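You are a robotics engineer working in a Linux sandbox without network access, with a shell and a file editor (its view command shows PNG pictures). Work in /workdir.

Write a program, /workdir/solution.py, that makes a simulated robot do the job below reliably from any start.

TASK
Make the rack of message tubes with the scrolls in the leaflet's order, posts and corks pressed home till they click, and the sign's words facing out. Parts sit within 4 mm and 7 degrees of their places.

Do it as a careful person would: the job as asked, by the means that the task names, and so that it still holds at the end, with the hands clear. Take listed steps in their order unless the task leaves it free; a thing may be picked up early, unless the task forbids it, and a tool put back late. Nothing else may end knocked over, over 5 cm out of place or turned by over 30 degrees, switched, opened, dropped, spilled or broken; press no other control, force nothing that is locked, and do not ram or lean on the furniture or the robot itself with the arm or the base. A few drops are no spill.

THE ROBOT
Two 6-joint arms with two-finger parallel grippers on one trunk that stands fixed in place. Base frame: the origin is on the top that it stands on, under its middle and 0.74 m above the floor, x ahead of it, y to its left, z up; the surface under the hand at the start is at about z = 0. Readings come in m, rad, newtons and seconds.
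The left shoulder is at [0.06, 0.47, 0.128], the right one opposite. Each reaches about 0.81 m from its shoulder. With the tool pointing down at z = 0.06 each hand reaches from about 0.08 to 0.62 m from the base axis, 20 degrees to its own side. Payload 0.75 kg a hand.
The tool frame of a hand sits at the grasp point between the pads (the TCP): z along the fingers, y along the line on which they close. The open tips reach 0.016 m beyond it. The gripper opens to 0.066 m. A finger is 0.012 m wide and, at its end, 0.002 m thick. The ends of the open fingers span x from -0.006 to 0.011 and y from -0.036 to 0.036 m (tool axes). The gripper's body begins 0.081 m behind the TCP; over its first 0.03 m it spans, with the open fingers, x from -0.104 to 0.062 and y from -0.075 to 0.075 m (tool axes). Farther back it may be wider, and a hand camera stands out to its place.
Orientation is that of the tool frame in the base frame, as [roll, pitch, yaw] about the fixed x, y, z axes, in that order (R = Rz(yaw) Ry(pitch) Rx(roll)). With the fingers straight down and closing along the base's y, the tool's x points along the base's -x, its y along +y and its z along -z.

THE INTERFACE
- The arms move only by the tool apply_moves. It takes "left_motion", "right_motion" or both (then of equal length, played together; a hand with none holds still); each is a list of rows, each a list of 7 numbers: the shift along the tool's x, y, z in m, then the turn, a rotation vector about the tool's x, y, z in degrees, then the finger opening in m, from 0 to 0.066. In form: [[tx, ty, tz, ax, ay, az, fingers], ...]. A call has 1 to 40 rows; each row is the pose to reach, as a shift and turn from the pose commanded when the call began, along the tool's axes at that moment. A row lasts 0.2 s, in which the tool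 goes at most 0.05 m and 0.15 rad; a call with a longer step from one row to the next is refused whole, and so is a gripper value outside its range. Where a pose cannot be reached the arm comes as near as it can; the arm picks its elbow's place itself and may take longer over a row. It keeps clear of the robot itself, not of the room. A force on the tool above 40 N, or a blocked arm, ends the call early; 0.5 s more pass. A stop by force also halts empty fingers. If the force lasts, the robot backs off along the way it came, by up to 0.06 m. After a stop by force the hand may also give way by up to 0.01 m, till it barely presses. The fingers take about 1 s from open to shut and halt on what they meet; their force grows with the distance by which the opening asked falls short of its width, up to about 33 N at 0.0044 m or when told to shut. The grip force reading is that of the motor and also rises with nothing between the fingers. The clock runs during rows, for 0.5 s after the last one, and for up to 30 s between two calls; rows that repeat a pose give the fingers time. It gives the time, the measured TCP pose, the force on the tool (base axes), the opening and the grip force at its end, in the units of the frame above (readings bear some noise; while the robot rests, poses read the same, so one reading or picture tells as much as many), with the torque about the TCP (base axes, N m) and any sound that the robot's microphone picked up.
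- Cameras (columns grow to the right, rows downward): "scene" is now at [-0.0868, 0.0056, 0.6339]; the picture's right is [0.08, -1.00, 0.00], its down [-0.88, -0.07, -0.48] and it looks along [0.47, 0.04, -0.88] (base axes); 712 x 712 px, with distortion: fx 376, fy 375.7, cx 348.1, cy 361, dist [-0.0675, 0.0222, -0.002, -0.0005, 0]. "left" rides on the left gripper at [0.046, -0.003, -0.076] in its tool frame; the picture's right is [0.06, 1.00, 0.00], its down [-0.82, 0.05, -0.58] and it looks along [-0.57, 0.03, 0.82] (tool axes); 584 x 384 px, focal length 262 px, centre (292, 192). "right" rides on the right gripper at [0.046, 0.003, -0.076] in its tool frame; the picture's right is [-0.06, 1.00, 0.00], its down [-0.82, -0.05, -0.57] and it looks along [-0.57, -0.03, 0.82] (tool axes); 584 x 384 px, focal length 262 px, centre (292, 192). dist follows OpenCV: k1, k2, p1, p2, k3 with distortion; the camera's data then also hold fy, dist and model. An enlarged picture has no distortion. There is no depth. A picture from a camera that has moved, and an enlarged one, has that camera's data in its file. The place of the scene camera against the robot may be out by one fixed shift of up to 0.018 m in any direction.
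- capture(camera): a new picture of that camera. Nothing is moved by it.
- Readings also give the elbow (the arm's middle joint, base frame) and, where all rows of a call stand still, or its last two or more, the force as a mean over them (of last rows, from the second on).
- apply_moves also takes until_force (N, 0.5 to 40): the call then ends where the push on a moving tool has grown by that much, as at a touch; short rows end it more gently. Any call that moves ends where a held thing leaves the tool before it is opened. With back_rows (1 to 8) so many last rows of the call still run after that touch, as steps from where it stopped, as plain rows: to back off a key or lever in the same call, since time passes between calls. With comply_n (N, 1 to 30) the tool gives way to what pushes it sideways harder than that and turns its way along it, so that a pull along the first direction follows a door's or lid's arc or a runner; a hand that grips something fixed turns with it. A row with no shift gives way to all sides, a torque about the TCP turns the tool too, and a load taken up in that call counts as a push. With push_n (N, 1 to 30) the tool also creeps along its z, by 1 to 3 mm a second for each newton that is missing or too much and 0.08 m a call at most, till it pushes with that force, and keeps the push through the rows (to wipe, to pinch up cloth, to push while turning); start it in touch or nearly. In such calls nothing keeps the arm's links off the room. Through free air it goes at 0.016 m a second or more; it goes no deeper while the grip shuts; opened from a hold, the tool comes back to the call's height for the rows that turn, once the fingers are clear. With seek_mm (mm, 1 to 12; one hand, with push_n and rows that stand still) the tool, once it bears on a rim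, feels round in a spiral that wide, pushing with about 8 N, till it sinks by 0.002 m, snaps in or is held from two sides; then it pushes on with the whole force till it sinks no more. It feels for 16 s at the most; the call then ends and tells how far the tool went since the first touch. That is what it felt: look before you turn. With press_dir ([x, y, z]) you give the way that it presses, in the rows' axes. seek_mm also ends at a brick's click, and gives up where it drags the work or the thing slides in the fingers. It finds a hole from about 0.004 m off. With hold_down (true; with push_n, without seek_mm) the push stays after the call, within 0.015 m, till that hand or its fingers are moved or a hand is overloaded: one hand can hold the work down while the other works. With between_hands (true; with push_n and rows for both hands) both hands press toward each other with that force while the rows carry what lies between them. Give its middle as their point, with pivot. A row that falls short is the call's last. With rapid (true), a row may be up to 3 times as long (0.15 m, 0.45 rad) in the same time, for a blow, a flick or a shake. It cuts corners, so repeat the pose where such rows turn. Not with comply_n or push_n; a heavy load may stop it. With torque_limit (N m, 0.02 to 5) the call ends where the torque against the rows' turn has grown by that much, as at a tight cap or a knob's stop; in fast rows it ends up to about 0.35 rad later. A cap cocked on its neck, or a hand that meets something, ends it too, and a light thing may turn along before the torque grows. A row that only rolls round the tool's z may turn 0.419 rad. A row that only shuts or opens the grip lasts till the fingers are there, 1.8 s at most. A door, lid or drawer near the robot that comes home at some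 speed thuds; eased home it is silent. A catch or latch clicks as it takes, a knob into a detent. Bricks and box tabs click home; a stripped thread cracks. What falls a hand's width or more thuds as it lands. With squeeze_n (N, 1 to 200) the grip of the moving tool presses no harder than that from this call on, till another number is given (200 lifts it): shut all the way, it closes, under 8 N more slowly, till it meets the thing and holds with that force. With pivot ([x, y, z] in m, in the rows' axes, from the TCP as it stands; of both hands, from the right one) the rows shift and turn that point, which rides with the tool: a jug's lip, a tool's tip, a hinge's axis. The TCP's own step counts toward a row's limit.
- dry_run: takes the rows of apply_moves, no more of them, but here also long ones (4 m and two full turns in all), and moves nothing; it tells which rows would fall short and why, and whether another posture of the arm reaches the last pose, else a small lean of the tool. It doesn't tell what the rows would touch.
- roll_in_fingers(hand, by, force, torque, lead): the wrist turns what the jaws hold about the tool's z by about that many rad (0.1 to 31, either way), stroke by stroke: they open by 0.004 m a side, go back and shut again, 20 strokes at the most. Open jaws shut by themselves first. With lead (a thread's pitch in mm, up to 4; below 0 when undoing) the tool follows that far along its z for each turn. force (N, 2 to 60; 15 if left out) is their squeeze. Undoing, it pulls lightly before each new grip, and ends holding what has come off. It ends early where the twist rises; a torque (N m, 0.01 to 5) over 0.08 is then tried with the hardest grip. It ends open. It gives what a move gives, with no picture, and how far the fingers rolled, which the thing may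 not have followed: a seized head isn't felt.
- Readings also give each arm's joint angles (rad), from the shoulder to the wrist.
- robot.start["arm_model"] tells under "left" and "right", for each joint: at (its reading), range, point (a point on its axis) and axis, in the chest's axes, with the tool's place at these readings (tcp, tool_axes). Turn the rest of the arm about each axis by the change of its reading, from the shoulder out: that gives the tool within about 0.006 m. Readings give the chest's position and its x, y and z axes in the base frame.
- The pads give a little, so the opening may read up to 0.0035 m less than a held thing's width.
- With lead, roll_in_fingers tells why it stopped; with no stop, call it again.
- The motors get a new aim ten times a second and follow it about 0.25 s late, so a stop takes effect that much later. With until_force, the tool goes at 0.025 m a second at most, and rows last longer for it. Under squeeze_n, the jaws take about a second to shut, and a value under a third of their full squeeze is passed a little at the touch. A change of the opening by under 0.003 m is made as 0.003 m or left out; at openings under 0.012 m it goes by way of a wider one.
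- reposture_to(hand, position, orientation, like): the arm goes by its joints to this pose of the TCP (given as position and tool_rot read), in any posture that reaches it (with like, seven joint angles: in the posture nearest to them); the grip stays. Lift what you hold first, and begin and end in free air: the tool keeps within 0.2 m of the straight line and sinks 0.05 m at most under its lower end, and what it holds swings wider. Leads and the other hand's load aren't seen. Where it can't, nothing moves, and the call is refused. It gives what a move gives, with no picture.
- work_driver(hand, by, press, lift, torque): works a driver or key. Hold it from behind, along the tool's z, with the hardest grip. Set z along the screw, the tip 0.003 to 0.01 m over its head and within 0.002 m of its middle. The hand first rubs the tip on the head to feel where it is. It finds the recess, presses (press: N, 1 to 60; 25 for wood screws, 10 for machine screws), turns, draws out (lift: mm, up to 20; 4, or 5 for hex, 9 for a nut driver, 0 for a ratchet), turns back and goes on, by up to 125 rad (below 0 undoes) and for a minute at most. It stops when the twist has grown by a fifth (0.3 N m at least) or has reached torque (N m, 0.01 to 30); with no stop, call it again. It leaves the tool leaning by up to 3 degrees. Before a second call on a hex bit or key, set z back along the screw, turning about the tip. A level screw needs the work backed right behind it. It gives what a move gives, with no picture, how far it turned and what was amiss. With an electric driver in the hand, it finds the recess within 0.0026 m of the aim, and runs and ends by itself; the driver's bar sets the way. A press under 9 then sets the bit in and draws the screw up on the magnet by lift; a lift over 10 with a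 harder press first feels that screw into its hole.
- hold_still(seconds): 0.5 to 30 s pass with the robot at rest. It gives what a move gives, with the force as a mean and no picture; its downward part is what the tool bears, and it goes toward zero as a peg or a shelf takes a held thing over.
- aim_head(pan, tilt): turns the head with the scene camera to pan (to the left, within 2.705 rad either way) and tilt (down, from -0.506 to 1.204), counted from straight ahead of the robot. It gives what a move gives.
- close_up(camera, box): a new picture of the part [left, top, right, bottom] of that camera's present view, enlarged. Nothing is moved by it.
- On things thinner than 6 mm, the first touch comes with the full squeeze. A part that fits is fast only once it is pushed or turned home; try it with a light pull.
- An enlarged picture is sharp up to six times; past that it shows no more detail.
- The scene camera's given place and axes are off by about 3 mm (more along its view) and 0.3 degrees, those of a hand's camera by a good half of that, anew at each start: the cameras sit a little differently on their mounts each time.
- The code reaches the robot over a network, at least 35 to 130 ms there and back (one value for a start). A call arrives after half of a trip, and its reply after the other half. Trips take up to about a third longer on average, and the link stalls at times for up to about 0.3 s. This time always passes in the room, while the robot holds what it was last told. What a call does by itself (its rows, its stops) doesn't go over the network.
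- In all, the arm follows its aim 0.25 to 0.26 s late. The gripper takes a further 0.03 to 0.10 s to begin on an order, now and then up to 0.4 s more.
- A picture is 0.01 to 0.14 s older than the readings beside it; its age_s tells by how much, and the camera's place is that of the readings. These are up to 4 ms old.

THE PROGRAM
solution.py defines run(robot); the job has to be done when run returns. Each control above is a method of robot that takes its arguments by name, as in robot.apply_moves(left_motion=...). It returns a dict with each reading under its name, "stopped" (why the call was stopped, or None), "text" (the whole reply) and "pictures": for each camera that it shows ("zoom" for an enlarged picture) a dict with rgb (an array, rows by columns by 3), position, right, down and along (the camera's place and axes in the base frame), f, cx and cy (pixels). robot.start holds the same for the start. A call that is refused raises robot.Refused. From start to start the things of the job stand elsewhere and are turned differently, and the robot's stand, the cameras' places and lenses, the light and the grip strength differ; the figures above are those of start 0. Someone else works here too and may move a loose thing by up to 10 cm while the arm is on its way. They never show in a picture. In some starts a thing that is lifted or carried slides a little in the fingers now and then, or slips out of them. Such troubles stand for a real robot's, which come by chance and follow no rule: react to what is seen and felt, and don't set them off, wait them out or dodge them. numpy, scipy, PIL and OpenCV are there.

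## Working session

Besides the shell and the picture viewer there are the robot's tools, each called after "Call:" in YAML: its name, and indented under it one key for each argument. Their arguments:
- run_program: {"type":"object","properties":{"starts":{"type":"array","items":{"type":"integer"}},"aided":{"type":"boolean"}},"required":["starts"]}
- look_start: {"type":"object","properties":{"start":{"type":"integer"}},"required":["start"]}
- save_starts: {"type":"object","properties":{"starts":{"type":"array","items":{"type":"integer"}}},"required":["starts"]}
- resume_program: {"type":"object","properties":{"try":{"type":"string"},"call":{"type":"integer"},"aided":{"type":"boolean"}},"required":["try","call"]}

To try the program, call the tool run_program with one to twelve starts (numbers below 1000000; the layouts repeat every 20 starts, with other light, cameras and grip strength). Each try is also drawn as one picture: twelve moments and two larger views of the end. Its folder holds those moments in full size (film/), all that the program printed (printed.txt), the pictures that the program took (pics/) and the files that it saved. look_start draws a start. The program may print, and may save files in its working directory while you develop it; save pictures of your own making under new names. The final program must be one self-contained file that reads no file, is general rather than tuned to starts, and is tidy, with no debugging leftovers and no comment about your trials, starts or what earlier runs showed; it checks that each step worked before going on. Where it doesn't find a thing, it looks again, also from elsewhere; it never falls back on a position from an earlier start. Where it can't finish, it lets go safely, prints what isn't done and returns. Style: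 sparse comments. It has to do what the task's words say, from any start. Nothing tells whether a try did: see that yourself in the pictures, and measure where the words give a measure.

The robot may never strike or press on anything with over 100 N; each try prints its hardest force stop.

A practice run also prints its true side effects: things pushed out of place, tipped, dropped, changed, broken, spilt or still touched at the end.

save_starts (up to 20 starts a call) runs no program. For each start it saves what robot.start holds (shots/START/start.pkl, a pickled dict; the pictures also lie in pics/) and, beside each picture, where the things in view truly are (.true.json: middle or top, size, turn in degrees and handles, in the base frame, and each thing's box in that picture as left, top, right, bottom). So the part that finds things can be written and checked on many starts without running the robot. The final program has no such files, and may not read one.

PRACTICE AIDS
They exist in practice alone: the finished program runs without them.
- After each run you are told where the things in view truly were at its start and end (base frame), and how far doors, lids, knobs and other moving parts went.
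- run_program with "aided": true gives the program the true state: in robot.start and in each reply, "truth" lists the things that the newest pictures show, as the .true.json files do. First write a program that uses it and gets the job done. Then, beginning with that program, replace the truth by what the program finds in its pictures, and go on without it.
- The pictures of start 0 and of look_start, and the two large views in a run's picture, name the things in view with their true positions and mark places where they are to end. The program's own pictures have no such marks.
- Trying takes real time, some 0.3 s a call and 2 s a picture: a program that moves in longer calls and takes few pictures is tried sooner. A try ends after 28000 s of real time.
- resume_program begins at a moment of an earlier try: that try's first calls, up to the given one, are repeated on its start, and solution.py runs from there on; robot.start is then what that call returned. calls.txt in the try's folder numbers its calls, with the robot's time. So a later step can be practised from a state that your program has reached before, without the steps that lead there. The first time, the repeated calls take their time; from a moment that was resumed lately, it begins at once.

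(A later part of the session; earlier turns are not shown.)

```bash
cd /workdir; ls; wc -l src/* dev/*; cat build.py; cat src/a_geometry.py src/b_things.py
```

```text
build.py
dev
mont.py
pics
runs
shots
solution.py
src
src_old
start0
tab.py
v
     112 src/a_geometry.py
     156 src/b_things.py
     201 src/c_view.py
     306 src/d_find.py
     224 src/e_arm.py
     144 src/f_plan.py
     145 src/g_site.py
     153 src/h_hands.py
     195 src/i_job.py
       0 dev/__pycache__
     124 dev/core.py
      90 dev/devtail.py
      70 dev/hand.py
    1776 dev/handposes.pkl
      16 dev/io_.py
      23 dev/kin.py
      50 dev/logwrap.py
    2610 dev/mosaics.pkl
       9 dev/pics.py
      39 dev/see.py
     491 dev/site1.pkl
      14 dev/t1.py
      12 dev/t10.py
       8 dev/t11.py
      16 dev/t12.py
      13 dev/t2.py
      17 dev/t3.py
      17 dev/t4.py
      31 dev/t5.py
      34 dev/t5b.py
      14 dev/t6.py
      12 dev/t7.py
      24 dev/t8.py
      28 dev/t9.py
      29 dev/u1.py
      19 dev/u2.py
      10 dev/u3.py
      19 dev/u4.py
      12 dev/u5.py
      12 dev/u6.py
      12 dev/u7.py
      15 dev/u8.py
      21 dev/u9.py
      36 dev/x1.py
      17 dev/x2.py
    7376 total
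import sys,glob
tail=sys.argv[1:] 
files=sorted(glob.glob('/workdir/src/[a-y]_*.py'))+tail
open('/workdir/solution.py','w').write(''.join(open(f).read() for f in files).rstrip()+'\n')
"""Builds the rack of message tubes that the leaflet shows.

All poses are in the frame of the cutting mat (origin on the table under its middle). The mat's
printed grid tells where each camera truly is, and the hand cameras so calibrate the arms.
"""
import cv2
import numpy as np
from numpy.linalg import inv, norm
from scipy.spatial.transform import Rotation

UP = np.array([0.0, 0.0, 1.0])
DEG = np.pi / 180


class Setback(Exception):
    """Something didn't go as planned; a new look and a new try may mend it."""


class Trouble(Exception):
    """The job can't go on."""


# ---------------------------------------------------------------- geometry

def unit(v):
    return v / (norm(v, axis=-1, keepdims=True) + 1e-12)


def turn(axis, angle):
    angle = np.asarray(angle, float)
    i, j = (axis + 1) % 3, (axis + 2) % 3
    R = np.zeros(angle.shape + (3, 3))
    R[..., axis, axis] = 1
    R[..., i, i] = R[..., j, j] = np.cos(angle)
    R[..., j, i], R[..., i, j] = np.sin(angle), -np.sin(angle)
    return R


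def rot(vector):
    return Rotation.from_rotvec(np.array(vector, float)).as_matrix()


def frame(p=(0, 0, 0), R=np.eye(3)):
    p = np.asarray(p, float)
    T = np.zeros(np.broadcast_shapes(p.shape[:-1], R.shape[:-2]) + (4, 4))
    T[..., :3, :3], T[..., :3, 3], T[..., 3, 3] = R, p, 1
    return T


def nudged(T, x):
    return frame(T[..., :3, 3] + x[..., :3], rot(x[..., 3:6]) @ T[..., :3, :3])


def offset(A, B):
    """The nudge that takes pose B to pose A."""
    R = A[..., :3, :3] @ np.swapaxes(B[..., :3, :3], -1, -2)
    return np.concatenate([A[..., :3, 3] - B[..., :3, 3], Rotation.from_matrix(R).as_rotvec()], -1)


def lifted(T, dz):
    return frame(np.multiply.outer(dz, UP)) @ T


def levelled(T, z):
    return frame([*T[:2, 3], z], turn(2, np.arctan2(T[1, 0], T[0, 0])))


def carry(T, points):
    return points @ np.swapaxes(T[..., :3, :3], -1, -2) + T[..., None, :3, 3]


def lattice(*axes):
    return np.stack(np.meshgrid(*axes, indexing='ij'), -1).reshape(-1, len(axes))


def segment(a, b, step):
    """Edges are rows of a point and a direction."""
    a, b = np.array(a, float), np.array(b, float)
    n = max(2, int(norm(b - a) / step))
    return np.c_[a + (b - a) * (np.arange(n)[:, None] + 0.5) / n, np.tile(unit(b - a), (n, 1))]


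def rectangle(x, y, half_x, half_y, z, step):
    corners = [(x + i * half_x, y + j * half_y, z) for i, j in ((-1, 1), (-1, -1), (1, -1), (1, 1))]
    return np.vstack([segment(corners[k - 1], corners[k], step) for k in range(4)])


def circle(x, y, r, z, step):
    a = np.linspace(0, 2 * np.pi, max(8, int(2 * np.pi * r / step)), endpoint=False)
    return np.c_[x + r * np.cos(a), y + r * np.sin(a), z + 0 * a, -np.sin(a), np.cos(a), 0 * a]


def placed(T, edges):
    return np.c_[carry(T, edges[:, :3]), edges[:, 3:] @ T[:3, :3].T]


def solve(residual, prior, scale, x=None, rounds=4):
    """Robust least squares with a prior about zero; gives the solution and the data's information."""
    x = np.zeros(len(prior)) if x is None else x
    for _ in range(rounds):
        r = residual(x)
        J = np.stack([(residual(x + e * 1e-5) - r) / 1e-5 for e in np.eye(len(x))], 1)
        w = 1 / (1 + (r / scale) ** 2) ** 2 / scale ** 2
        info = J.T @ (J * w[:, None])
        x = x - np.linalg.solve(info + prior, J.T @ (w * r) + prior @ x)
    return x, info


def weights(*sigmas):
    return np.diag(1 / np.hstack(sigmas) ** 2)


# ---------------------------------------------------------------- the things of the job

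MAT_HALF, MAT_TOP = np.array([0.16, 0.40]), 0.010
GRID_PITCH = 0.010
ROW_X, POCKETS, STUDS = 0.008, np.arange(2, -3, -1) * 0.040, (0.110, -0.110)
SLOT_X = -0.026
BASE_HEIGHT, POCKET_DEPTH, SLOT_DEPTH = 0.016, 0.006, 0.008
POST_BODY = 0.040

# A solid is (radius or box half sizes, bottom, top); a hole is (x, y, radius) in the top face.
SOLIDS = {
    'post': [(0.009, 0, POST_BODY), (0.004, POST_BODY, 0.050)],
    'tube': [(0.012, 0, 0.085)],
    'cork': [(0.009, 0, 0.009), (0.0127, 0.009, 0.021)],
    'scroll': [(0.0065, 0, 0.066)],
    'plate': [((0.022, 0.125), 0, 0.006)],
    'sign': [((0.0025, 0.040), 0, 0.030)],
    'base': [((0.036, 0.125), 0, BASE_HEIGHT)],
    'tube block': [((0.022, 0.125), 0, 0.016)],
    'scroll block': [((0.018, 0.115), 0, 0.022)],
    'leaflet': [((0.001, 0.2125), 0, 0.302)],
}
HOLES = {
    'tube': [(0, 0, 0.0096)],
    'plate': [(0, y, 0.0133) for y in POCKETS] + [(0, y, 0.0042) for y in STUDS],
    'base': [(ROW_X, y, 0.0132) for y in POCKETS],
    'tube block': [(0, k * 0.050, 0.0135) for k in range(-2, 3)],
    'scroll block': [(0, k * 0.047, 0.0075) for k in range(-2, 3)],
}
ROUND = ('post', 'tube', 'cork', 'scroll')


class Thing:
    """A thing with its origin at its bottom; it moves along with its bearer, a hand or another thing."""

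    def __init__(self, kind, pose, hue=None):
        self.kind, self.hue = kind, hue
        self.bearer, self.seat, self.riders = None, pose, []
        self.solids = SOLIDS[kind]
        self.length = self.solids[-1][2]
        self.radius = max(np.ravel(s[0])[0] for s in self.solids)

    @property
    def pose(self):
        return self.bearer.pose @ self.seat if self.bearer else self.seat

    @pose.setter
    def pose(self, T):
        self.seat = inv(self.bearer.pose) @ T if self.bearer else T

    def rest_on(self, bearer, pose):
        self.bearer = bearer
        self.pose = pose

    def at(self, x=0.0, y=0.0, z=0.0):
        return self.pose[:3] @ [x, y, z, 1]

    @property
    def middle(self):
        return self.at(z=self.length / 2)

    @property
    def standing(self):
        return self.pose[2, 2] > 0.9

    def hides(self, eye, points, grow=-0.0003):
        """Which of the points the thing hides from the eye."""
        back = inv(self.pose)
        P = carry(back, points)
        d = carry(back, eye[None]) - P
        d = np.where(abs(d) < 1e-9, 1e-9, d)
        hidden = np.zeros(len(P), bool)
        for size, bottom, top in self.solids:
            spans = [((bottom - grow - P[:, 2]) / d[:, 2], (top + grow - P[:, 2]) / d[:, 2])]
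            if self.kind in ROUND:
                a = (d[:, :2] ** 2).sum(1)
                b = (d[:, :2] * P[:, :2]).sum(1) / a
                s = np.sqrt(np.maximum(b * b - ((P[:, :2] ** 2).sum(1) - (size + grow) ** 2) / a, 0))
                spans.append((-b - s, -b + s))
            else:
                spans += [((-h - grow - P[:, k]) / d[:, k], (h + grow - P[:, k]) / d[:, k])
                          for k, h in enumerate(size)]
            spans = np.sort(spans, 1)
            hidden |= np.maximum(spans[:, 0].max(0), 0) < np.minimum(spans[:, 1].min(0), 1)
        return hidden

    def contour(self, eye, step=0.002):
        """The edges that show from the eye, in the thing's own frame."""
        e = carry(inv(self.pose), eye[None])[0]
        edges = [circle(*hole, self.length, step) for hole in HOLES.get(self.kind, [])]
        for size, bottom, top in self.solids:
            if self.kind in ROUND:
                spread = np.arccos(min(1, size / (norm(e[:2]) + 1e-9)))
                sides = [size * np.array([np.cos(a), np.sin(a)])
                         for a in np.arctan2(e[1], e[0]) + np.array([-spread, spread])]
                edges += [circle(0, 0, size, z, step) for z in (bottom, top)]
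            else:
                sides = lattice([-1, 1], [-1, 1]) * size
                edges += [rectangle(0, 0, *size, z, 2 * step) for z in (bottom, top)]
            edges += [segment((*p, bottom), (*p, top), step) for p in sides]
        if self.kind == 'base':
            edges.append(rectangle(SLOT_X, 0, 0.0026, 0.0403, self.length, 2 * step))
        edges = np.vstack(edges + [placed(t.seat, t.contour(eye, 2 * step)) for t in self.riders])
        if self.kind == 'tube':
            return edges
        return edges[~self.hides(eye, carry(self.pose, edges[:, :3]), -0.0001)]

    def corners(self):
        """Points whose hull is the thing, in its own frame."""
        rims = [circle(0, 0, size, z, 0.006) if self.kind in ROUND else rectangle(0, 0, *size, z, 0.008)
                for size, *ends in self.solids for z in ends]
        return np.vstack(rims)[:, :3]

    def footprints(self):
        """Rows of x, y, yaw, half length, half width, corner radius, top."""
        if self.kind in ROUND and abs(self.pose[2, 2]) > 0.9:
            return [(*self.at(z=(bottom + top) / 2)[:2], 0, 0, 0, r, max(self.at(z=bottom)[2], self.at(z=top)[2]))
                    for r, bottom, top in self.solids]
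        if self.kind == 'leaflet':
            yaw, half = np.arctan2(-self.pose[0, 1], self.pose[1, 1]), self.solids[0][0][1]
            return [(*(self.at(z=z)[:2] + [0.1, 0]), yaw, 0.1, half, 0, self.at(z=z + 0.03)[2])
                    for z in np.arange(0, self.length, 0.03)]
        P = carry(self.pose, self.corners())
        (x, y), (w, h), angle = cv2.minAreaRect(P[:, :2].astype('f4') * 1000)
        return [(x / 1000, y / 1000, angle * DEG, w / 2000, h / 2000, 0, P[:, 2].max())]


def hidden_by(things, eye, points, grow=-0.0003):
    hidden = np.zeros(len(points), bool)
    for thing in things:
        hidden |= thing.hides(eye, points, grow)
    return hidden


def distances(footprints, points):
    """Distance of each point from the nearest of the upright columns."""
    nearest = np.full(points.shape[:-1], 1.0)
    lo, hi = points.reshape(-1, 3).min(0), points.reshape(-1, 3).max(0)
    for x, y, yaw, half_x, half_y, r, top in footprints:
        reach = np.hypot(half_x, half_y) + r + 0.04
        if top + 0.04 < lo[2] or (lo[:2] - reach > (x, y)).any() or (hi[:2] + reach < (x, y)).any():
            continue
        dx, dy = points[..., 0] - x, points[..., 1] - y
        c, s = np.cos(yaw), np.sin(yaw)
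        u, v = abs(c * dx + s * dy) - half_x, abs(c * dy - s * dx) - half_y
        side = np.hypot(np.maximum(u, 0), np.maximum(v, 0)) + np.minimum(np.maximum(u, v), 0) - r
        above = points[..., 2] - top
        d = np.hypot(np.maximum(side, 0), np.maximum(above, 0)) + np.minimum(np.maximum(side, above), 0)
        nearest = np.minimum(nearest, d)
    return nearest


def floor_at(xy):
    return np.where((abs(xy[..., :2]) < MAT_HALF).all(-1), MAT_TOP, 0.0)

wc: dev/__pycache__: Is a directory
```

```bash
cd /workdir; cat src/c_view.py src/d_find.py
```

```text
# ---------------------------------------------------------------- pictures

def stated_pose(picture):
    u, _, v = np.linalg.svd(np.c_[picture['right'], picture['down'], picture['along']])
    return frame(picture['position'], u @ v)


def stitch(pictures, f):
    """Joins enlarged pictures of one camera into one."""
    centres = np.array([[p['cx'], p['cy']] for p in pictures])
    sizes = np.array([p['rgb'].shape[1::-1] for p in pictures])
    scales = np.array([[f / p['f']] for p in pictures])
    lo, hi = (-centres * scales).min(0), ((sizes - centres) * scales).max(0)
    total = 0
    for p, centre, size, k in zip(pictures, centres, sizes, scales[:, 0]):
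        ramps = [np.minimum(np.arange(n), np.arange(n)[::-1]) for n in size[::-1]]
        w = np.minimum.outer(*ramps).astype('f4')[..., None]
        M = np.c_[np.eye(2) * k, -lo - 0.5 - k * (centre - 0.5)]
        total = total + cv2.warpAffine(np.dstack([p['rgb'] * w, w]), M, tuple((hi - lo).astype(int)))
    rgb = (total[..., :3] / (total[..., 3:] + 1e-3) + 0.5).astype('u1')
    return dict(pictures[0], f=f, cx=-lo[0], cy=-lo[1], rgb=rgb)


def summit(score, weight):
    """Sub-sample offset from the middle, and height, of the best peak of each row."""
    inner = score[:, 1:-1]
    peaks = (inner >= score[:, :-2]) & (inner >= score[:, 2:])
    i = np.argmax(inner * peaks * weight[1:-1], 1) + 1
    a, b, c = (score[np.arange(len(score)), i + k] for k in (-1, 0, 1))
    shift = np.clip(0.5 * (a - c) / np.minimum(a - 2 * b + c, -1e-9), -0.5, 0.5)
    return i + shift - score.shape[1] // 2, b * (b >= a) * (b >= c)


class View:
    def __init__(self, picture, pose):
        self.pose, self.f, self.rgb = pose, picture['f'], picture['rgb']
        self.centre = np.array([picture['cx'], picture['cy']]) - 0.5
        self.size = np.array(self.rgb.shape[1::-1])
        self.image = cv2.GaussianBlur(self.rgb.astype('f4'), (0, 0), 0.7)
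        log = np.log(self.image + 8)
        self.grey = log.mean(2)
        self.warmth = log[..., 0] - log[..., 2]
        self.green = log[..., 1] - (log[..., 0] + log[..., 2]) / 2
        self.teal = np.clip((log[..., 1:].mean(2) - log[..., 0] - 0.15) / 0.2, 0, 1)
        self.free = cv2.erode((self.rgb.max(2) > 0).astype('f4'), np.ones((3, 3)))
        self.tones, self.likeness = None, {}

    @property
    def eye(self):
        return self.pose[:3, 3]

    def project(self, points, pose=None):
        pose = self.pose if pose is None else pose
        d = (points - pose[:3, 3]) @ pose[:3, :3]
        return d[..., :2] / np.maximum(d[..., 2:], 1e-3) * self.f + self.centre

    def rays(self, uv):
        return np.concatenate([(uv - self.centre) / self.f, np.ones(uv.shape[:-1] + (1,))], -1) @ self.pose[:3, :3].T

    def on_level(self, uv, z):
        d = self.rays(uv)
        return self.eye + d * ((z - self.eye[2]) / np.minimum(d[..., 2:], -1e-3))

    def sample(self, image, uv):
        flat = np.clip(uv.reshape(-1, 2), -10, 1e4).astype('f4')
        padded = np.pad(flat, ((0, 1024 - len(flat) % 1024), (0, 0))).reshape(-1, 1024, 2)
        out = cv2.remap(image, padded, None, cv2.INTER_LINEAR, borderMode=cv2.BORDER_CONSTANT)
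        return out.reshape((-1,) + image.shape[2:])[:len(flat)].reshape(uv.shape[:-1] + image.shape[2:])

    def blot(self, mask, points):
        """Clears the outline of the points in the mask."""
        points = points[(points - self.eye) @ self.pose[:3, 2] > 0.01]
        if len(points) > 2:
            cv2.fillConvexPoly(mask, cv2.convexHull(self.project(points).astype('i4')), 0)

    def sees(self, points):
        return self.sample(self.free, self.project(points)) > 0.9

    def across(self, edges):
        """Each edge's pixel, its tangent and normal there, and the pixels to a millimetre along it."""
        uv = self.project(edges[:, :3])
        t = self.project(edges[:, :3] + edges[:, 3:] * 1e-3) - uv
        return uv, unit(t), unit(t)[:, ::-1] * [1, -1], norm(t, axis=1)

    def profiles(self, edges, reach, colour=None):
        """The steps in colour along a line across each edge; also the lines' offsets, middles and normals."""
        uv, t, n, _ = self.across(edges)
        step = max(1, reach / 20)
        s = np.arange(-int(reach / step) - 2, int(reach / step) + 3) * step
        line = uv[:, None] + s[:, None] * n[:, None]
        p = sum(self.sample(self.image, line + k * t[:, None]) for k in (-1.5, 0, 1.5)) / 3
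        d = (p[:, 2:] - p[:, :-2]) / (p.mean((1, 2), keepdims=True) + 10)
        if colour is None:
            grey = d.mean(2, keepdims=True)
            score = np.hypot(1.4 * grey[..., 0], 2.5 * norm(d - grey, axis=2))
        else:
            score = d @ colour
        free = self.sample(self.free, line) > 0.9
        return score * (free[:, 2:] & free[:, :-2]), s[1:-1], uv, n

    def find_edges(self, edges, reach, colour=None):
        """The strength, pixel and normal of the best step in colour near each edge."""
        score, s, uv, n = self.profiles(edges, reach, colour)
        shift, strength = summit(score, np.exp(-0.5 * (s / reach) ** 2))
        return strength, uv + n * (shift * (s[1] - s[0]))[:, None], n

    def find_grid(self, reach):
        """Points of the mat's lines, their pixels, and normals scaled to millimetres."""
        uv, t, n, along = self.across(GRID)
        wide = abs(((self.project(GRID[:, :3] + GRID[:, [4, 3, 5]] * 1e-3) - uv) * n).sum(1))
        clean = cv2.erode(self.teal * self.free, np.ones((5, 5)))
        keep = (self.sample(clean, uv) > 0.9) & (wide > 0.55) & (wide < 8)
        P, uv, t, n, along, wide = (a[keep] for a in (GRID[:, :3], uv, t, n, along, wide))
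        s = np.arange(-15, 16) * 0.4
        line = uv[:, None] + s[:, None] * (n * wide[:, None])[:, None]
        p = sum(self.sample(self.grey, line + k * (t * along[:, None])[:, None]) for k in np.linspace(-3, 3, 5)) / 5
        p = (p[:, 2:] + p[:, 1:-1] + p[:, :-2]) / 3
        ridge = p[:, 4:-4] - np.maximum(p[:, 8:], p[:, :-8]) / 2 - (p[:, 8:] + p[:, :-8]) / 4
        shift, height = summit(ridge, np.exp(-0.5 * (s[5:-5] / reach) ** 2))
        ok = height > 0.004
        return P[ok], (uv + n * (shift * 0.4 * wide)[:, None])[ok], (n / wide[:, None])[ok]

    def shows_mat(self, points, things):
        Q = self.eye + (points - self.eye) * (MAT_TOP - self.eye[2]) / (points[:, 2:] - self.eye[2])
        return (abs(Q[:, :2]) < MAT_HALF).all(1) & ~hidden_by(things, self.eye, Q, 0)

    def mat_border(self, things):
        """The edges of the mat's visible part, all with the mat on the same hand."""
        edges = [rectangle(0, 0, *MAT_HALF, MAT_TOP, 0.006)]
        edges += [placed(t.pose, rectangle(0, 0, *t.solids[0][0], z, 0.004))
                  for t in things if t.kind not in ROUND for z in (0, t.length)]
        edges = np.vstack(edges)
        aside = unit(np.cross(edges[:, 3:], self.eye - edges[:, :3])) * 0.0005
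        a, b = (self.shows_mat(edges[:, :3] + k * aside, things) for k in (1, -1))
        edges[a, 3:] *= -1
        return edges[a != b]

    def match_mat(self, covariance, things):
        """Moves the camera till the mat's colour lies where it should (cross-entropy search)."""
        uv = lattice(np.arange(4, self.size[0], 10), np.arange(4, self.size[1], 10))
        uv = uv[self.free[uv[:, 1], uv[:, 0]] > 0.5]
        label, rays = self.teal[uv[:, 1], uv[:, 0]] * 2 - 1, self.rays(uv)
        random = np.random.default_rng(0)
        mean, spread, prior = np.zeros(6), covariance, inv(covariance)

        def cells(xy):
            return xy[..., ::-1] / 0.004 + [300, 200]

        for _ in range(7):
            eye = self.eye + mean[:3]
            expected = np.zeros((400, 600), 'f4')
            patches = [(lattice([-1, 1], [-1, 1]) * MAT_HALF, 2)]
            for P in (carry(t.pose, t.corners()) for t in things):
                patches.append(((eye + (P - eye) * (MAT_TOP - eye[2]) / np.minimum(P[:, 2:] - eye[2], -0.02))[:, :2], 0))
            for xy, value in patches:
                cv2.fillConvexPoly(expected, cv2.convexHull((cells(xy) * 8).astype('i4')), value, 8, 3)
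            X = random.multivariate_normal(mean, spread, 300)
            X[0] = mean
            D, p = rays @ np.swapaxes(rot(X[:, 3:]), 1, 2), self.eye + X[:, :3]
            Q = p[:, None, :2] + D[..., :2] * ((MAT_TOP - p[:, 2:]) / np.minimum(D[..., 2], -1e-3))[..., None]
            agree = (self.sample(cv2.GaussianBlur(expected, (0, 0), 1), cells(Q)) * label).sum(1)
            best = X[np.argsort(0.5 * ((X @ prior) * X).sum(1) - agree / 4)[:25]]
            mean, spread = best.mean(0), 1.5 * np.cov(best.T) + 0.08 * spread
        self.pose = nudged(self.pose, mean)

    def locate(self, covariance, things, border_reaches=(8, 4, 3), search=False):
        """Finds the camera's pose from the mat; gives the fit's information, or None if it is poor."""
        start, prior = self.pose, inv(covariance)
        if search:
            self.match_mat(covariance, things)
        x = offset(self.pose, start)

        def misfit(x):
            return ((self.project(P, nudged(start, x)) - q) * n).sum(1)

        for reach in border_reaches:
            edges = self.mat_border(things)
            strength, q, n = self.find_edges(edges, reach, np.array([-1, 0.5, 0.5]))
            P, q, n = (a[strength > 0.06] for a in (edges[:, :3], q, n))
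            x, _ = solve(misfit, prior, reach / 2, x)
            self.pose = nudged(start, x)
        for reach in (2.5, 1.5, 1, 1):
            P, q, n = self.find_grid(reach)
            x, info = solve(misfit, prior, reach / 2, x)
            self.pose = nudged(start, x)
        if len(P) > 80 and np.mean(abs(misfit(x)) < 0.5) > 0.84:
            return info
        self.pose = start
        return None


def mat_grid():
    xs, ys = (np.arange(1 - n, n) * GRID_PITCH for n in np.round(MAT_HALF / GRID_PITCH))
    along_y = lattice(xs, ys[:-1] + GRID_PITCH / 2, [MAT_TOP], [0], [1], [0])
    along_x = lattice(xs[:-1] + GRID_PITCH / 2, ys, [MAT_TOP], [1], [0], [0])
    return np.vstack([along_y, along_x])


GRID = mat_grid()


# ---------------------------------------------------------------- finding things

WHITE = ('tube', 'post')
PLATE_STAND, HOLE_FLOOR, LEAFLET_LEAN = 0.008, 0.003, 0.525
LEAST_SCORE, SURE_SCORE = 0.5, 1.05


def ramp(value, low, high):
    return np.clip((value - low) / (high - low), 0, 1)


def tones(view):
    """The picture's colours with the camera's cast taken out: the mat is near (-0.7, 0.3), the table (0.3, 0)."""
    if view.tones is None:
        c, g = (cv2.GaussianBlur(a, (0, 0), 1.2) for a in (view.warmth, view.green))
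        lit = (view.free > 0.5) & (view.grey > np.log(45)) & (view.image.max(2) < 248)
        mat = lit & (view.teal > 0.9)
        cold, teal = (np.median(a[mat]) if mat.sum() > 500 else usual for a, usual in ((c, -0.75), (g, 0.3)))
        wood = lit & (c > cold + 0.85)
        warm = np.median(c[wood]) if wood.sum() > 3000 else cold + 1.12
        view.tones = np.dstack([(c - warm) / (warm - cold) + 0.3, g - teal + 0.3]).astype('f4')
    return view.tones


def likeness(view, kind, hue=None):
    """How much each pixel has the colour of such a thing, from 0 to 1."""
    c, g = np.moveaxis(tones(view), 2, 0)
    glare = 0.14 * ramp(view.image[..., 0], 225, 252) + 0.04 * ramp(view.image[..., 1], 235, 252)
    if kind == 'tube':
        like = ramp(c, -0.58, -0.48) * ramp(c + glare, 0.25, 0.17) * ramp(g, 0.3, 0.22) * ramp(view.grey, 3.9, 4.3)
    elif kind == 'post':
        like = ramp(c, -0.3, -0.2) * ramp(c + glare, 0.23, 0.16) * ramp(view.grey, 4.2, 4.7)
    elif kind == 'cork':
        like = ramp(c, 0.33, 0.43) * ramp(g, 0.16, 0.08) * ramp(g, -0.25, -0.15)
    elif kind == 'sign':
        like = ramp(g, -0.15, -0.3) * ramp(c, -0.1, 0.05)
    elif kind == 'scroll':
        like = ramp(np.hypot(c - hue[0], g - hue[1]), 0.3, 0.15)
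    else:
        like = ramp(c, 0.0, 0.2) * ramp(g, -0.3, -0.15)
    return (like * view.free).astype('f4')


def resting(kind):
    """The ways in which a thing can rest, as turns and the height of its middle over the floor."""
    thing = Thing(kind, np.eye(4))
    half = thing.length / 2
    if kind in ROUND:
        ways = [(np.eye(3), half)] + [(turn(0, np.pi), half)] * (kind == 'cork')
        return ways + [(turn(2, a * DEG) @ turn(1, np.pi / 2), thing.radius) for a in range(0, 360, 15)]
    yaws = [turn(2, a * DEG) for a in range(-90, 90, 6)]
    return [(R, half + PLATE_STAND * (kind == 'plate')) for R in yaws]


def probes(view, thing, R, middles):
    """Pixels on and just beside a thing for each place of its middle."""
    if thing.kind not in ROUND:
        (hx, hy), h = thing.solids[0][0], thing.length / 2
        on = lattice([-0.8 * hx, 0.8 * hx], np.linspace(-0.92, 0.92, 7) * hy, [h] if hx > 0.01 else [0, 0.7 * h])
        off = np.vstack([lattice([hx + 0.005], np.linspace(-0.9, 0.9, 5) * hy, [h + 0.003]),
                         lattice([-hx - 0.005], np.linspace(-0.9, 0.9, 5) * hy, [-h - 0.005]),
                         lattice([-0.5 * hx, 0.5 * hx], [-hy - 0.009, hy + 0.009], [0])])
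        return (view.project(middles[:, None] + P @ R.T) for P in (on, off))
    rays = unit(middles - view.eye)[:, None]
    axis = R[:, 2]
    side = unit(np.cross(rays, axis + 1e-4))
    ahead = np.cross(side, rays)
    low, high = {'post': (-0.025, 0.015), 'cork': (-0.002, 0.0105)}.get(thing.kind, np.array([-0.5, 0.5]) * thing.length)
    spine = middles[:, None] + np.linspace(low, high, 6 if thing.kind != 'cork' else 2)[:, None] * axis
    cap = thing.radius * abs(rays @ axis)[..., None] * ahead
    ends = np.concatenate([spine[:, :1] - 0.6 * cap, spine[:, -1:] + 0.6 * cap], 1)
    on = [spine + k * thing.radius * side for k in (-0.65, 0, 0.65)] + [ends]
    off = [spine + k * (thing.radius + 0.004) * side for k in (-1, 1)]
    beyond = middles[:, None] + np.array([[-0.5], [0.5]]) * thing.length * axis + np.array([[-1], [1]]) * (cap + 0.004 * ahead)
    off += [beyond + k * thing.radius * side for k in (-0.4, 0.4)]
    return (view.project(np.concatenate(P, 1)) for P in (on, off))


def colour_score(views, thing, R, middles):
    """How much more of the thing's colour lies within its outline than around it."""
    total, weight = 0, 1e-6
    for view in views:
        like, clear = view.likeness[thing.kind, thing.hue]
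        on, off = probes(view, thing, R, middles)
        seen = view.sample(clear, on).mean(1)
        inside = view.sample(like, on).mean(1) / (seen + 1e-6)
        around = view.sample(like, off).mean(1) / np.maximum(view.sample(clear, off).mean(1), 0.5)
        w = seen ** 2 * (1 if view is views[0] else np.clip(0.2 / norm(middles - view.eye, axis=1), 0, 0.8) ** 2)
        total, weight = total + w * (inside - 0.7 * around), weight + w
    return total / np.maximum(weight, 0.3)


def map_likeness(view, kind, hue, known):
    """Keeps the likeness with the view, leaving out the known things that are of such a colour."""
    clear = view.free.copy()
    for thing in known:
        if thing.kind in ('leaflet', kind) or (thing.kind in WHITE) == (kind in WHITE):
            view.blot(clear, carry(thing.pose, thing.corners()))
    view.likeness[kind, hue] = likeness(view, kind, hue) * clear, clear


def guesses(views, kind, hue, area, count):
    """Groups of rival poses of rest, within the area (two corners), whose outline holds the thing's colour."""
    thing, view = Thing(kind, np.eye(4), hue), views[0]
    like = view.likeness[kind, hue][0]
    xy = lattice(*(np.arange(lo, hi, 0.003 if kind in ROUND else 0.004) for lo, hi in zip(*area)))
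    outside = (abs(xy) - MAT_HALF).max(1)
    size = int(2.2 * min(thing.radius, 0.007) * view.f / norm(np.r_[xy.mean(0), 0] - view.eye)) + 1
    near = cv2.blur(like, (size, size))
    found = []
    for R, height in resting(kind):
        middles = np.c_[xy, floor_at(xy) + height]
        upright = abs(R[2, 2]) > 0.5
        if kind in ROUND and upright:
            middles = middles[(outside < 0) | (outside > 0.6 * thing.radius)]
        spot = [0, 0, 0.012 - height] if kind == 'tube' and upright else R @ [0.8 * thing.radius * (kind == 'plate'), 0, 0]
        middles = middles[view.sample(near, view.project(middles + spot)) > 0.3]
        if len(middles):
            middles = middles[np.argsort(-colour_score(views[:1], thing, R, middles))[:count * (60 if upright else 12)]]
            found += [(score, R, m) for score, m in zip(colour_score(views, thing, R, middles), middles) if score > 0.2]
    if not found:
        return
    _, turns, middles = (np.array(a) for a in zip(*sorted(found, key=lambda f: -f[0])))
    axes = turns[:, :, 2 if kind in ROUND else 1]
    sight = unit(middles - view.eye)
    left = np.ones(len(middles), bool)
    while left.any():
        lead = left.argmax()
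        apart = np.cross(middles - middles[lead], sight[lead])
        lengthwise = unit(np.cross(axes[lead], sight[lead]))
        sideways = norm(apart - np.outer(apart @ lengthwise, lengthwise), axis=1)
        group = left & (sideways < 0.014) & (norm(apart, axis=1) < max(0.018, 0.45 * thing.length))
        left &= ~group
        poses = []
        while group.any() and len(poses) < {'cork': 7, 'tube': 4, 'post': 3, 'scroll': 3}.get(kind, 1):
            i = group.argmax()
            group &= (abs(axes @ axes[i]) < 0.85) | (norm((middles - middles[i]) * [1, 1, 4], axis=1) > 0.025)
            poses.append(frame(middles[i], turns[i]) @ frame([0, 0, -thing.length / 2]))
        flip = {'base': frame(R=turn(2, np.pi)), 'post': frame([0, 0, POST_BODY], turn(0, np.pi)),
                'cork': frame([0, 0, thing.length], turn(0, np.pi))}.get(kind)
        poses += [pose @ flip for pose in poses if flip is not None]
        yield [Thing(kind, pose, hue) for pose in poses]


def visible_edges(view, thing, others):
    edges = thing.contour(view.eye)
    world = placed(thing.pose, edges)
    keep = view.sees(world[:, :3]) & (world[:, 2] > floor_at(world) - 0.002)
    near = [t for t in others if t is not thing
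            and norm(np.cross(t.middle - view.eye, unit(thing.middle - view.eye))) < 0.2]
    return edges[keep & ~hidden_by(near, view.eye, world[:, :3])], len(edges)


def search_edges(thing, views, others, prior, reach):
    """The nudge that lays most of the thing's edges on steps in colour (cross-entropy search)."""
    tables = []
    for view in views:
        edges = placed(thing.pose, visible_edges(view, thing, others)[0])
        score, s, uv, n = view.profiles(edges, reach * view.f / norm(thing.middle - view.eye))
        slope = ((view.project(edges[:, None, :3] + 1e-4 * np.eye(3)) - uv[:, None]) * n[:, None]).sum(2) / 1e-4
        J = np.c_[slope, np.cross(edges[:, :3] - thing.middle, slope)] / (s[1] - s[0])
        tables.append((view, (score / (score + 0.12)).astype('f4'), J))
    random = np.random.default_rng(0)
    mean = np.zeros(6)
    spread = inv(prior + weights([0.6 * reach] * 3, [0.6 * reach / norm(thing.corners().std(0))] * 3))
    for _ in range(5):
        X = random.multivariate_normal(mean, spread, 500)
        X[0] = mean
        gain = -0.5 * ((X @ prior) * X).sum(1)
        for view, score, J in tables:
            if len(J):
                where = np.dstack(np.broadcast_arrays(X @ J.T + score.shape[1] // 2, np.arange(len(J))))
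                gain += 0.7 * view.sample(score, where).sum(1)
        best = X[np.argsort(-gain)[:12]]
        mean, spread = best[0], np.cov(best.T) + 0.05 * spread
    return mean


def fit(thing, views, others, prior, reach):
    """Moves the thing by up to the reach, till its edges lie on those in the pictures."""
    centre = frame([0, 0, thing.length / 2])
    start = thing.pose @ centre
    if thing.kind in ROUND:
        prior = prior + 1e6 * np.outer(*[np.r_[0, 0, 0, thing.pose[:3, 2]]] * 2)
    x = search_edges(thing, views, others, prior, reach)
    thing.pose = nudged(start, x) @ inv(centre)

    def misfit(x):
        pose = nudged(start, x)
        return np.concatenate([((v.project(carry(pose, P)) - q) * n).sum(1) for v, P, q, n in found])

    for reach in (0.0012, 0.0007):
        found = []
        for view in views:
            edges, _ = visible_edges(view, thing, others)
            pixels = max(1.5, reach * view.f / norm(thing.middle - view.eye))
            strength, q, n = view.find_edges(placed(thing.pose, edges), pixels)
            ok = strength > 0.04
            found.append((view, edges[ok, :3] - centre[:3, 3], q[ok], n[ok] / pixels * ramp(strength[ok, None], -0.1, 0.2)))
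        x, _ = solve(misfit, prior * 3, 0.45, x, 3)
        thing.pose = nudged(start, x) @ inv(centre)


def support(thing, views, others):
    """The share of the thing's edges that the pictures bear out."""
    total = count = 0
    for view in views:
        edges, whole = visible_edges(view, thing, others)
        edges = placed(thing.pose, edges)
        near = max(0.8, 0.0004 * view.f / norm(thing.middle - view.eye))
        strength, q, n = view.find_edges(edges, 2.5 * near)
        miss = ((view.project(edges[:, :3]) - q) * n).sum(1)
        total += (ramp(strength, 0.03, 0.15) * np.exp(-0.5 * (miss / near) ** 2)).sum()
        count += len(edges) + 0.1 * (whole - len(edges))
    return total / max(count, 1)


def refit(thing, views, others, prior, reach):
    fit(thing, views, others, prior, reach)
    return support(thing, views, others)


def prior_about(thing, pivot, shifts, turns):
    """How freely the thing may shift along, and turn about, the axes of the pivot frame."""
    A = np.kron(np.eye(2), pivot[:3, :3].T)
    A[:3, 3:] = pivot[:3, :3].T @ np.cross(np.eye(3), pivot[:3, 3] - thing.middle).T
    return A.T @ weights(shifts, turns) @ A


def rest_prior(thing):
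    """How freely a thing that rests on the table or the mat may differ from a guess."""
    to_rim = abs((abs(thing.middle[:2]) - MAT_HALF).max())
    lying = thing.kind in ROUND and abs(thing.pose[2, 2]) < 0.9
    if lying and to_rim < thing.length / 2 + 0.012:
        return weights([0.01, 0.01, 0.005], [0.2] * 3)
    rise = 0.004 if thing.kind == 'plate' else 0.0007
    return weights([0.01, 0.01, rise], [0.005, 0.005, 0.3])


def witnesses(thing, views):
    """The first view, and the two others that show the thing best."""
    corners = carry(thing.pose, thing.corners())
    worth = [view.sees(corners).mean() ** 3 / norm(thing.middle - view.eye) for view in views[1:]]
    return views[:1] + [views[1 + i] for i in np.argsort(worth)[::-1][:2] if worth[i] > 1]


def appraise(thing, views, known):
    """Fits a guess and tells how well it is borne out in edges and colour."""
    views = witnesses(thing, views)
    reach = 0.008 if thing.kind in ROUND else 0.014
    fit(thing, views[:1], known, rest_prior(thing), reach)
    if len(views) > 1:
        fit(thing, views, known, rest_prior(thing), 0.005)
    thing.colour = colour_score(views, thing, thing.pose[:3, :3], thing.middle[None])[0]
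    thing.edge = support(thing, views, known)
    afloat = thing.kind in ROUND and abs(carry(thing.pose, thing.corners())[:, 2].min() - floor_at(thing.middle)) > 0.006
    return thing.edge + 0.5 * thing.colour - 0.2 * (afloat and abs(thing.pose[2, 2]) > 0.9)


def overlap(view, a, b):
    """The share of the smaller outline that two things have in common."""
    hulls = [cv2.convexHull(view.project(carry(t.pose, t.corners())).astype('f4')) for t in (a, b)]
    return cv2.intersectConvexConvex(*hulls)[0] / min(cv2.contourArea(h) for h in hulls)


def clash(view, a, b):
    sunk = distances(b.footprints(), carry(a.pose, a.corners())).min() < -0.003
    if b.kind not in ROUND and a.kind in ROUND:
        return sunk and not a.standing or a.kind == 'cork' and overlap(view, a, b) > 0.8
    return sunk or overlap(view, a, b) > (0.75 if a.kind == b.kind else 0.9)


def find(views, kind, count, area, known, hue=None):
    """The best borne out things of a kind beside the known ones, so many at the most."""
    for view in views:
        map_likeness(view, kind, hue, known)
    found, spare = [], 2
    for group in guesses(views, kind, hue, area, count):
        group = [t for t in group if not any(overlap(views[0], t, other) > 0.8 for other in found)]
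        for thing in group:
            thing.score = appraise(thing, views, known)
        good = [t for t in group if t.score > LEAST_SCORE and not any(clash(views[0], t, other) for other in known)]
        ranked, found = sorted(found + good, key=lambda t: -t.score), []
        for thing in ranked:
            if not any(clash(views[0], thing, other) for other in found):
                found.append(thing)
        spare -= bool(group) and (len(found) >= count or not good)
        if spare < 0 or len(found) >= count and found[count - 1].score > SURE_SCORE:
            break
    return found[:count]


def find_leaflet(view):
    """The leaflet leans back behind the mat; its foot is a white strip on the table."""
    xs, ys = np.arange(0.16, 0.32, 0.002), np.arange(-0.6, 0.6, 0.002)
    strip = view.project(lattice(xs, ys, [0]).reshape(len(xs), len(ys), 3))
    white = view.sample(ramp(abs(tones(view)[..., 0]), 0.2, 0.12), strip)
    half = SOLIDS['leaflet'][0][0][1]
    inside, around = (cv2.blur(white, (int(w / 0.001), 3)) for w in (half, half + 0.03))
    score = 2 * inside[4:] - around[4:] - 0.5 * inside[:-4]
    i, j = np.unravel_index(score.argmax(), score.shape)
    leaflet = Thing('leaflet', frame([xs[i + 2], ys[j], 0], turn(1, LEAFLET_LEAN)))
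    fit(leaflet, [view], [], weights([0.01, 0.01, 0.002], [0.003, 0.03, 0.03]), 0.015)
    return leaflet if support(leaflet, [view], []) > 0.3 else None
```

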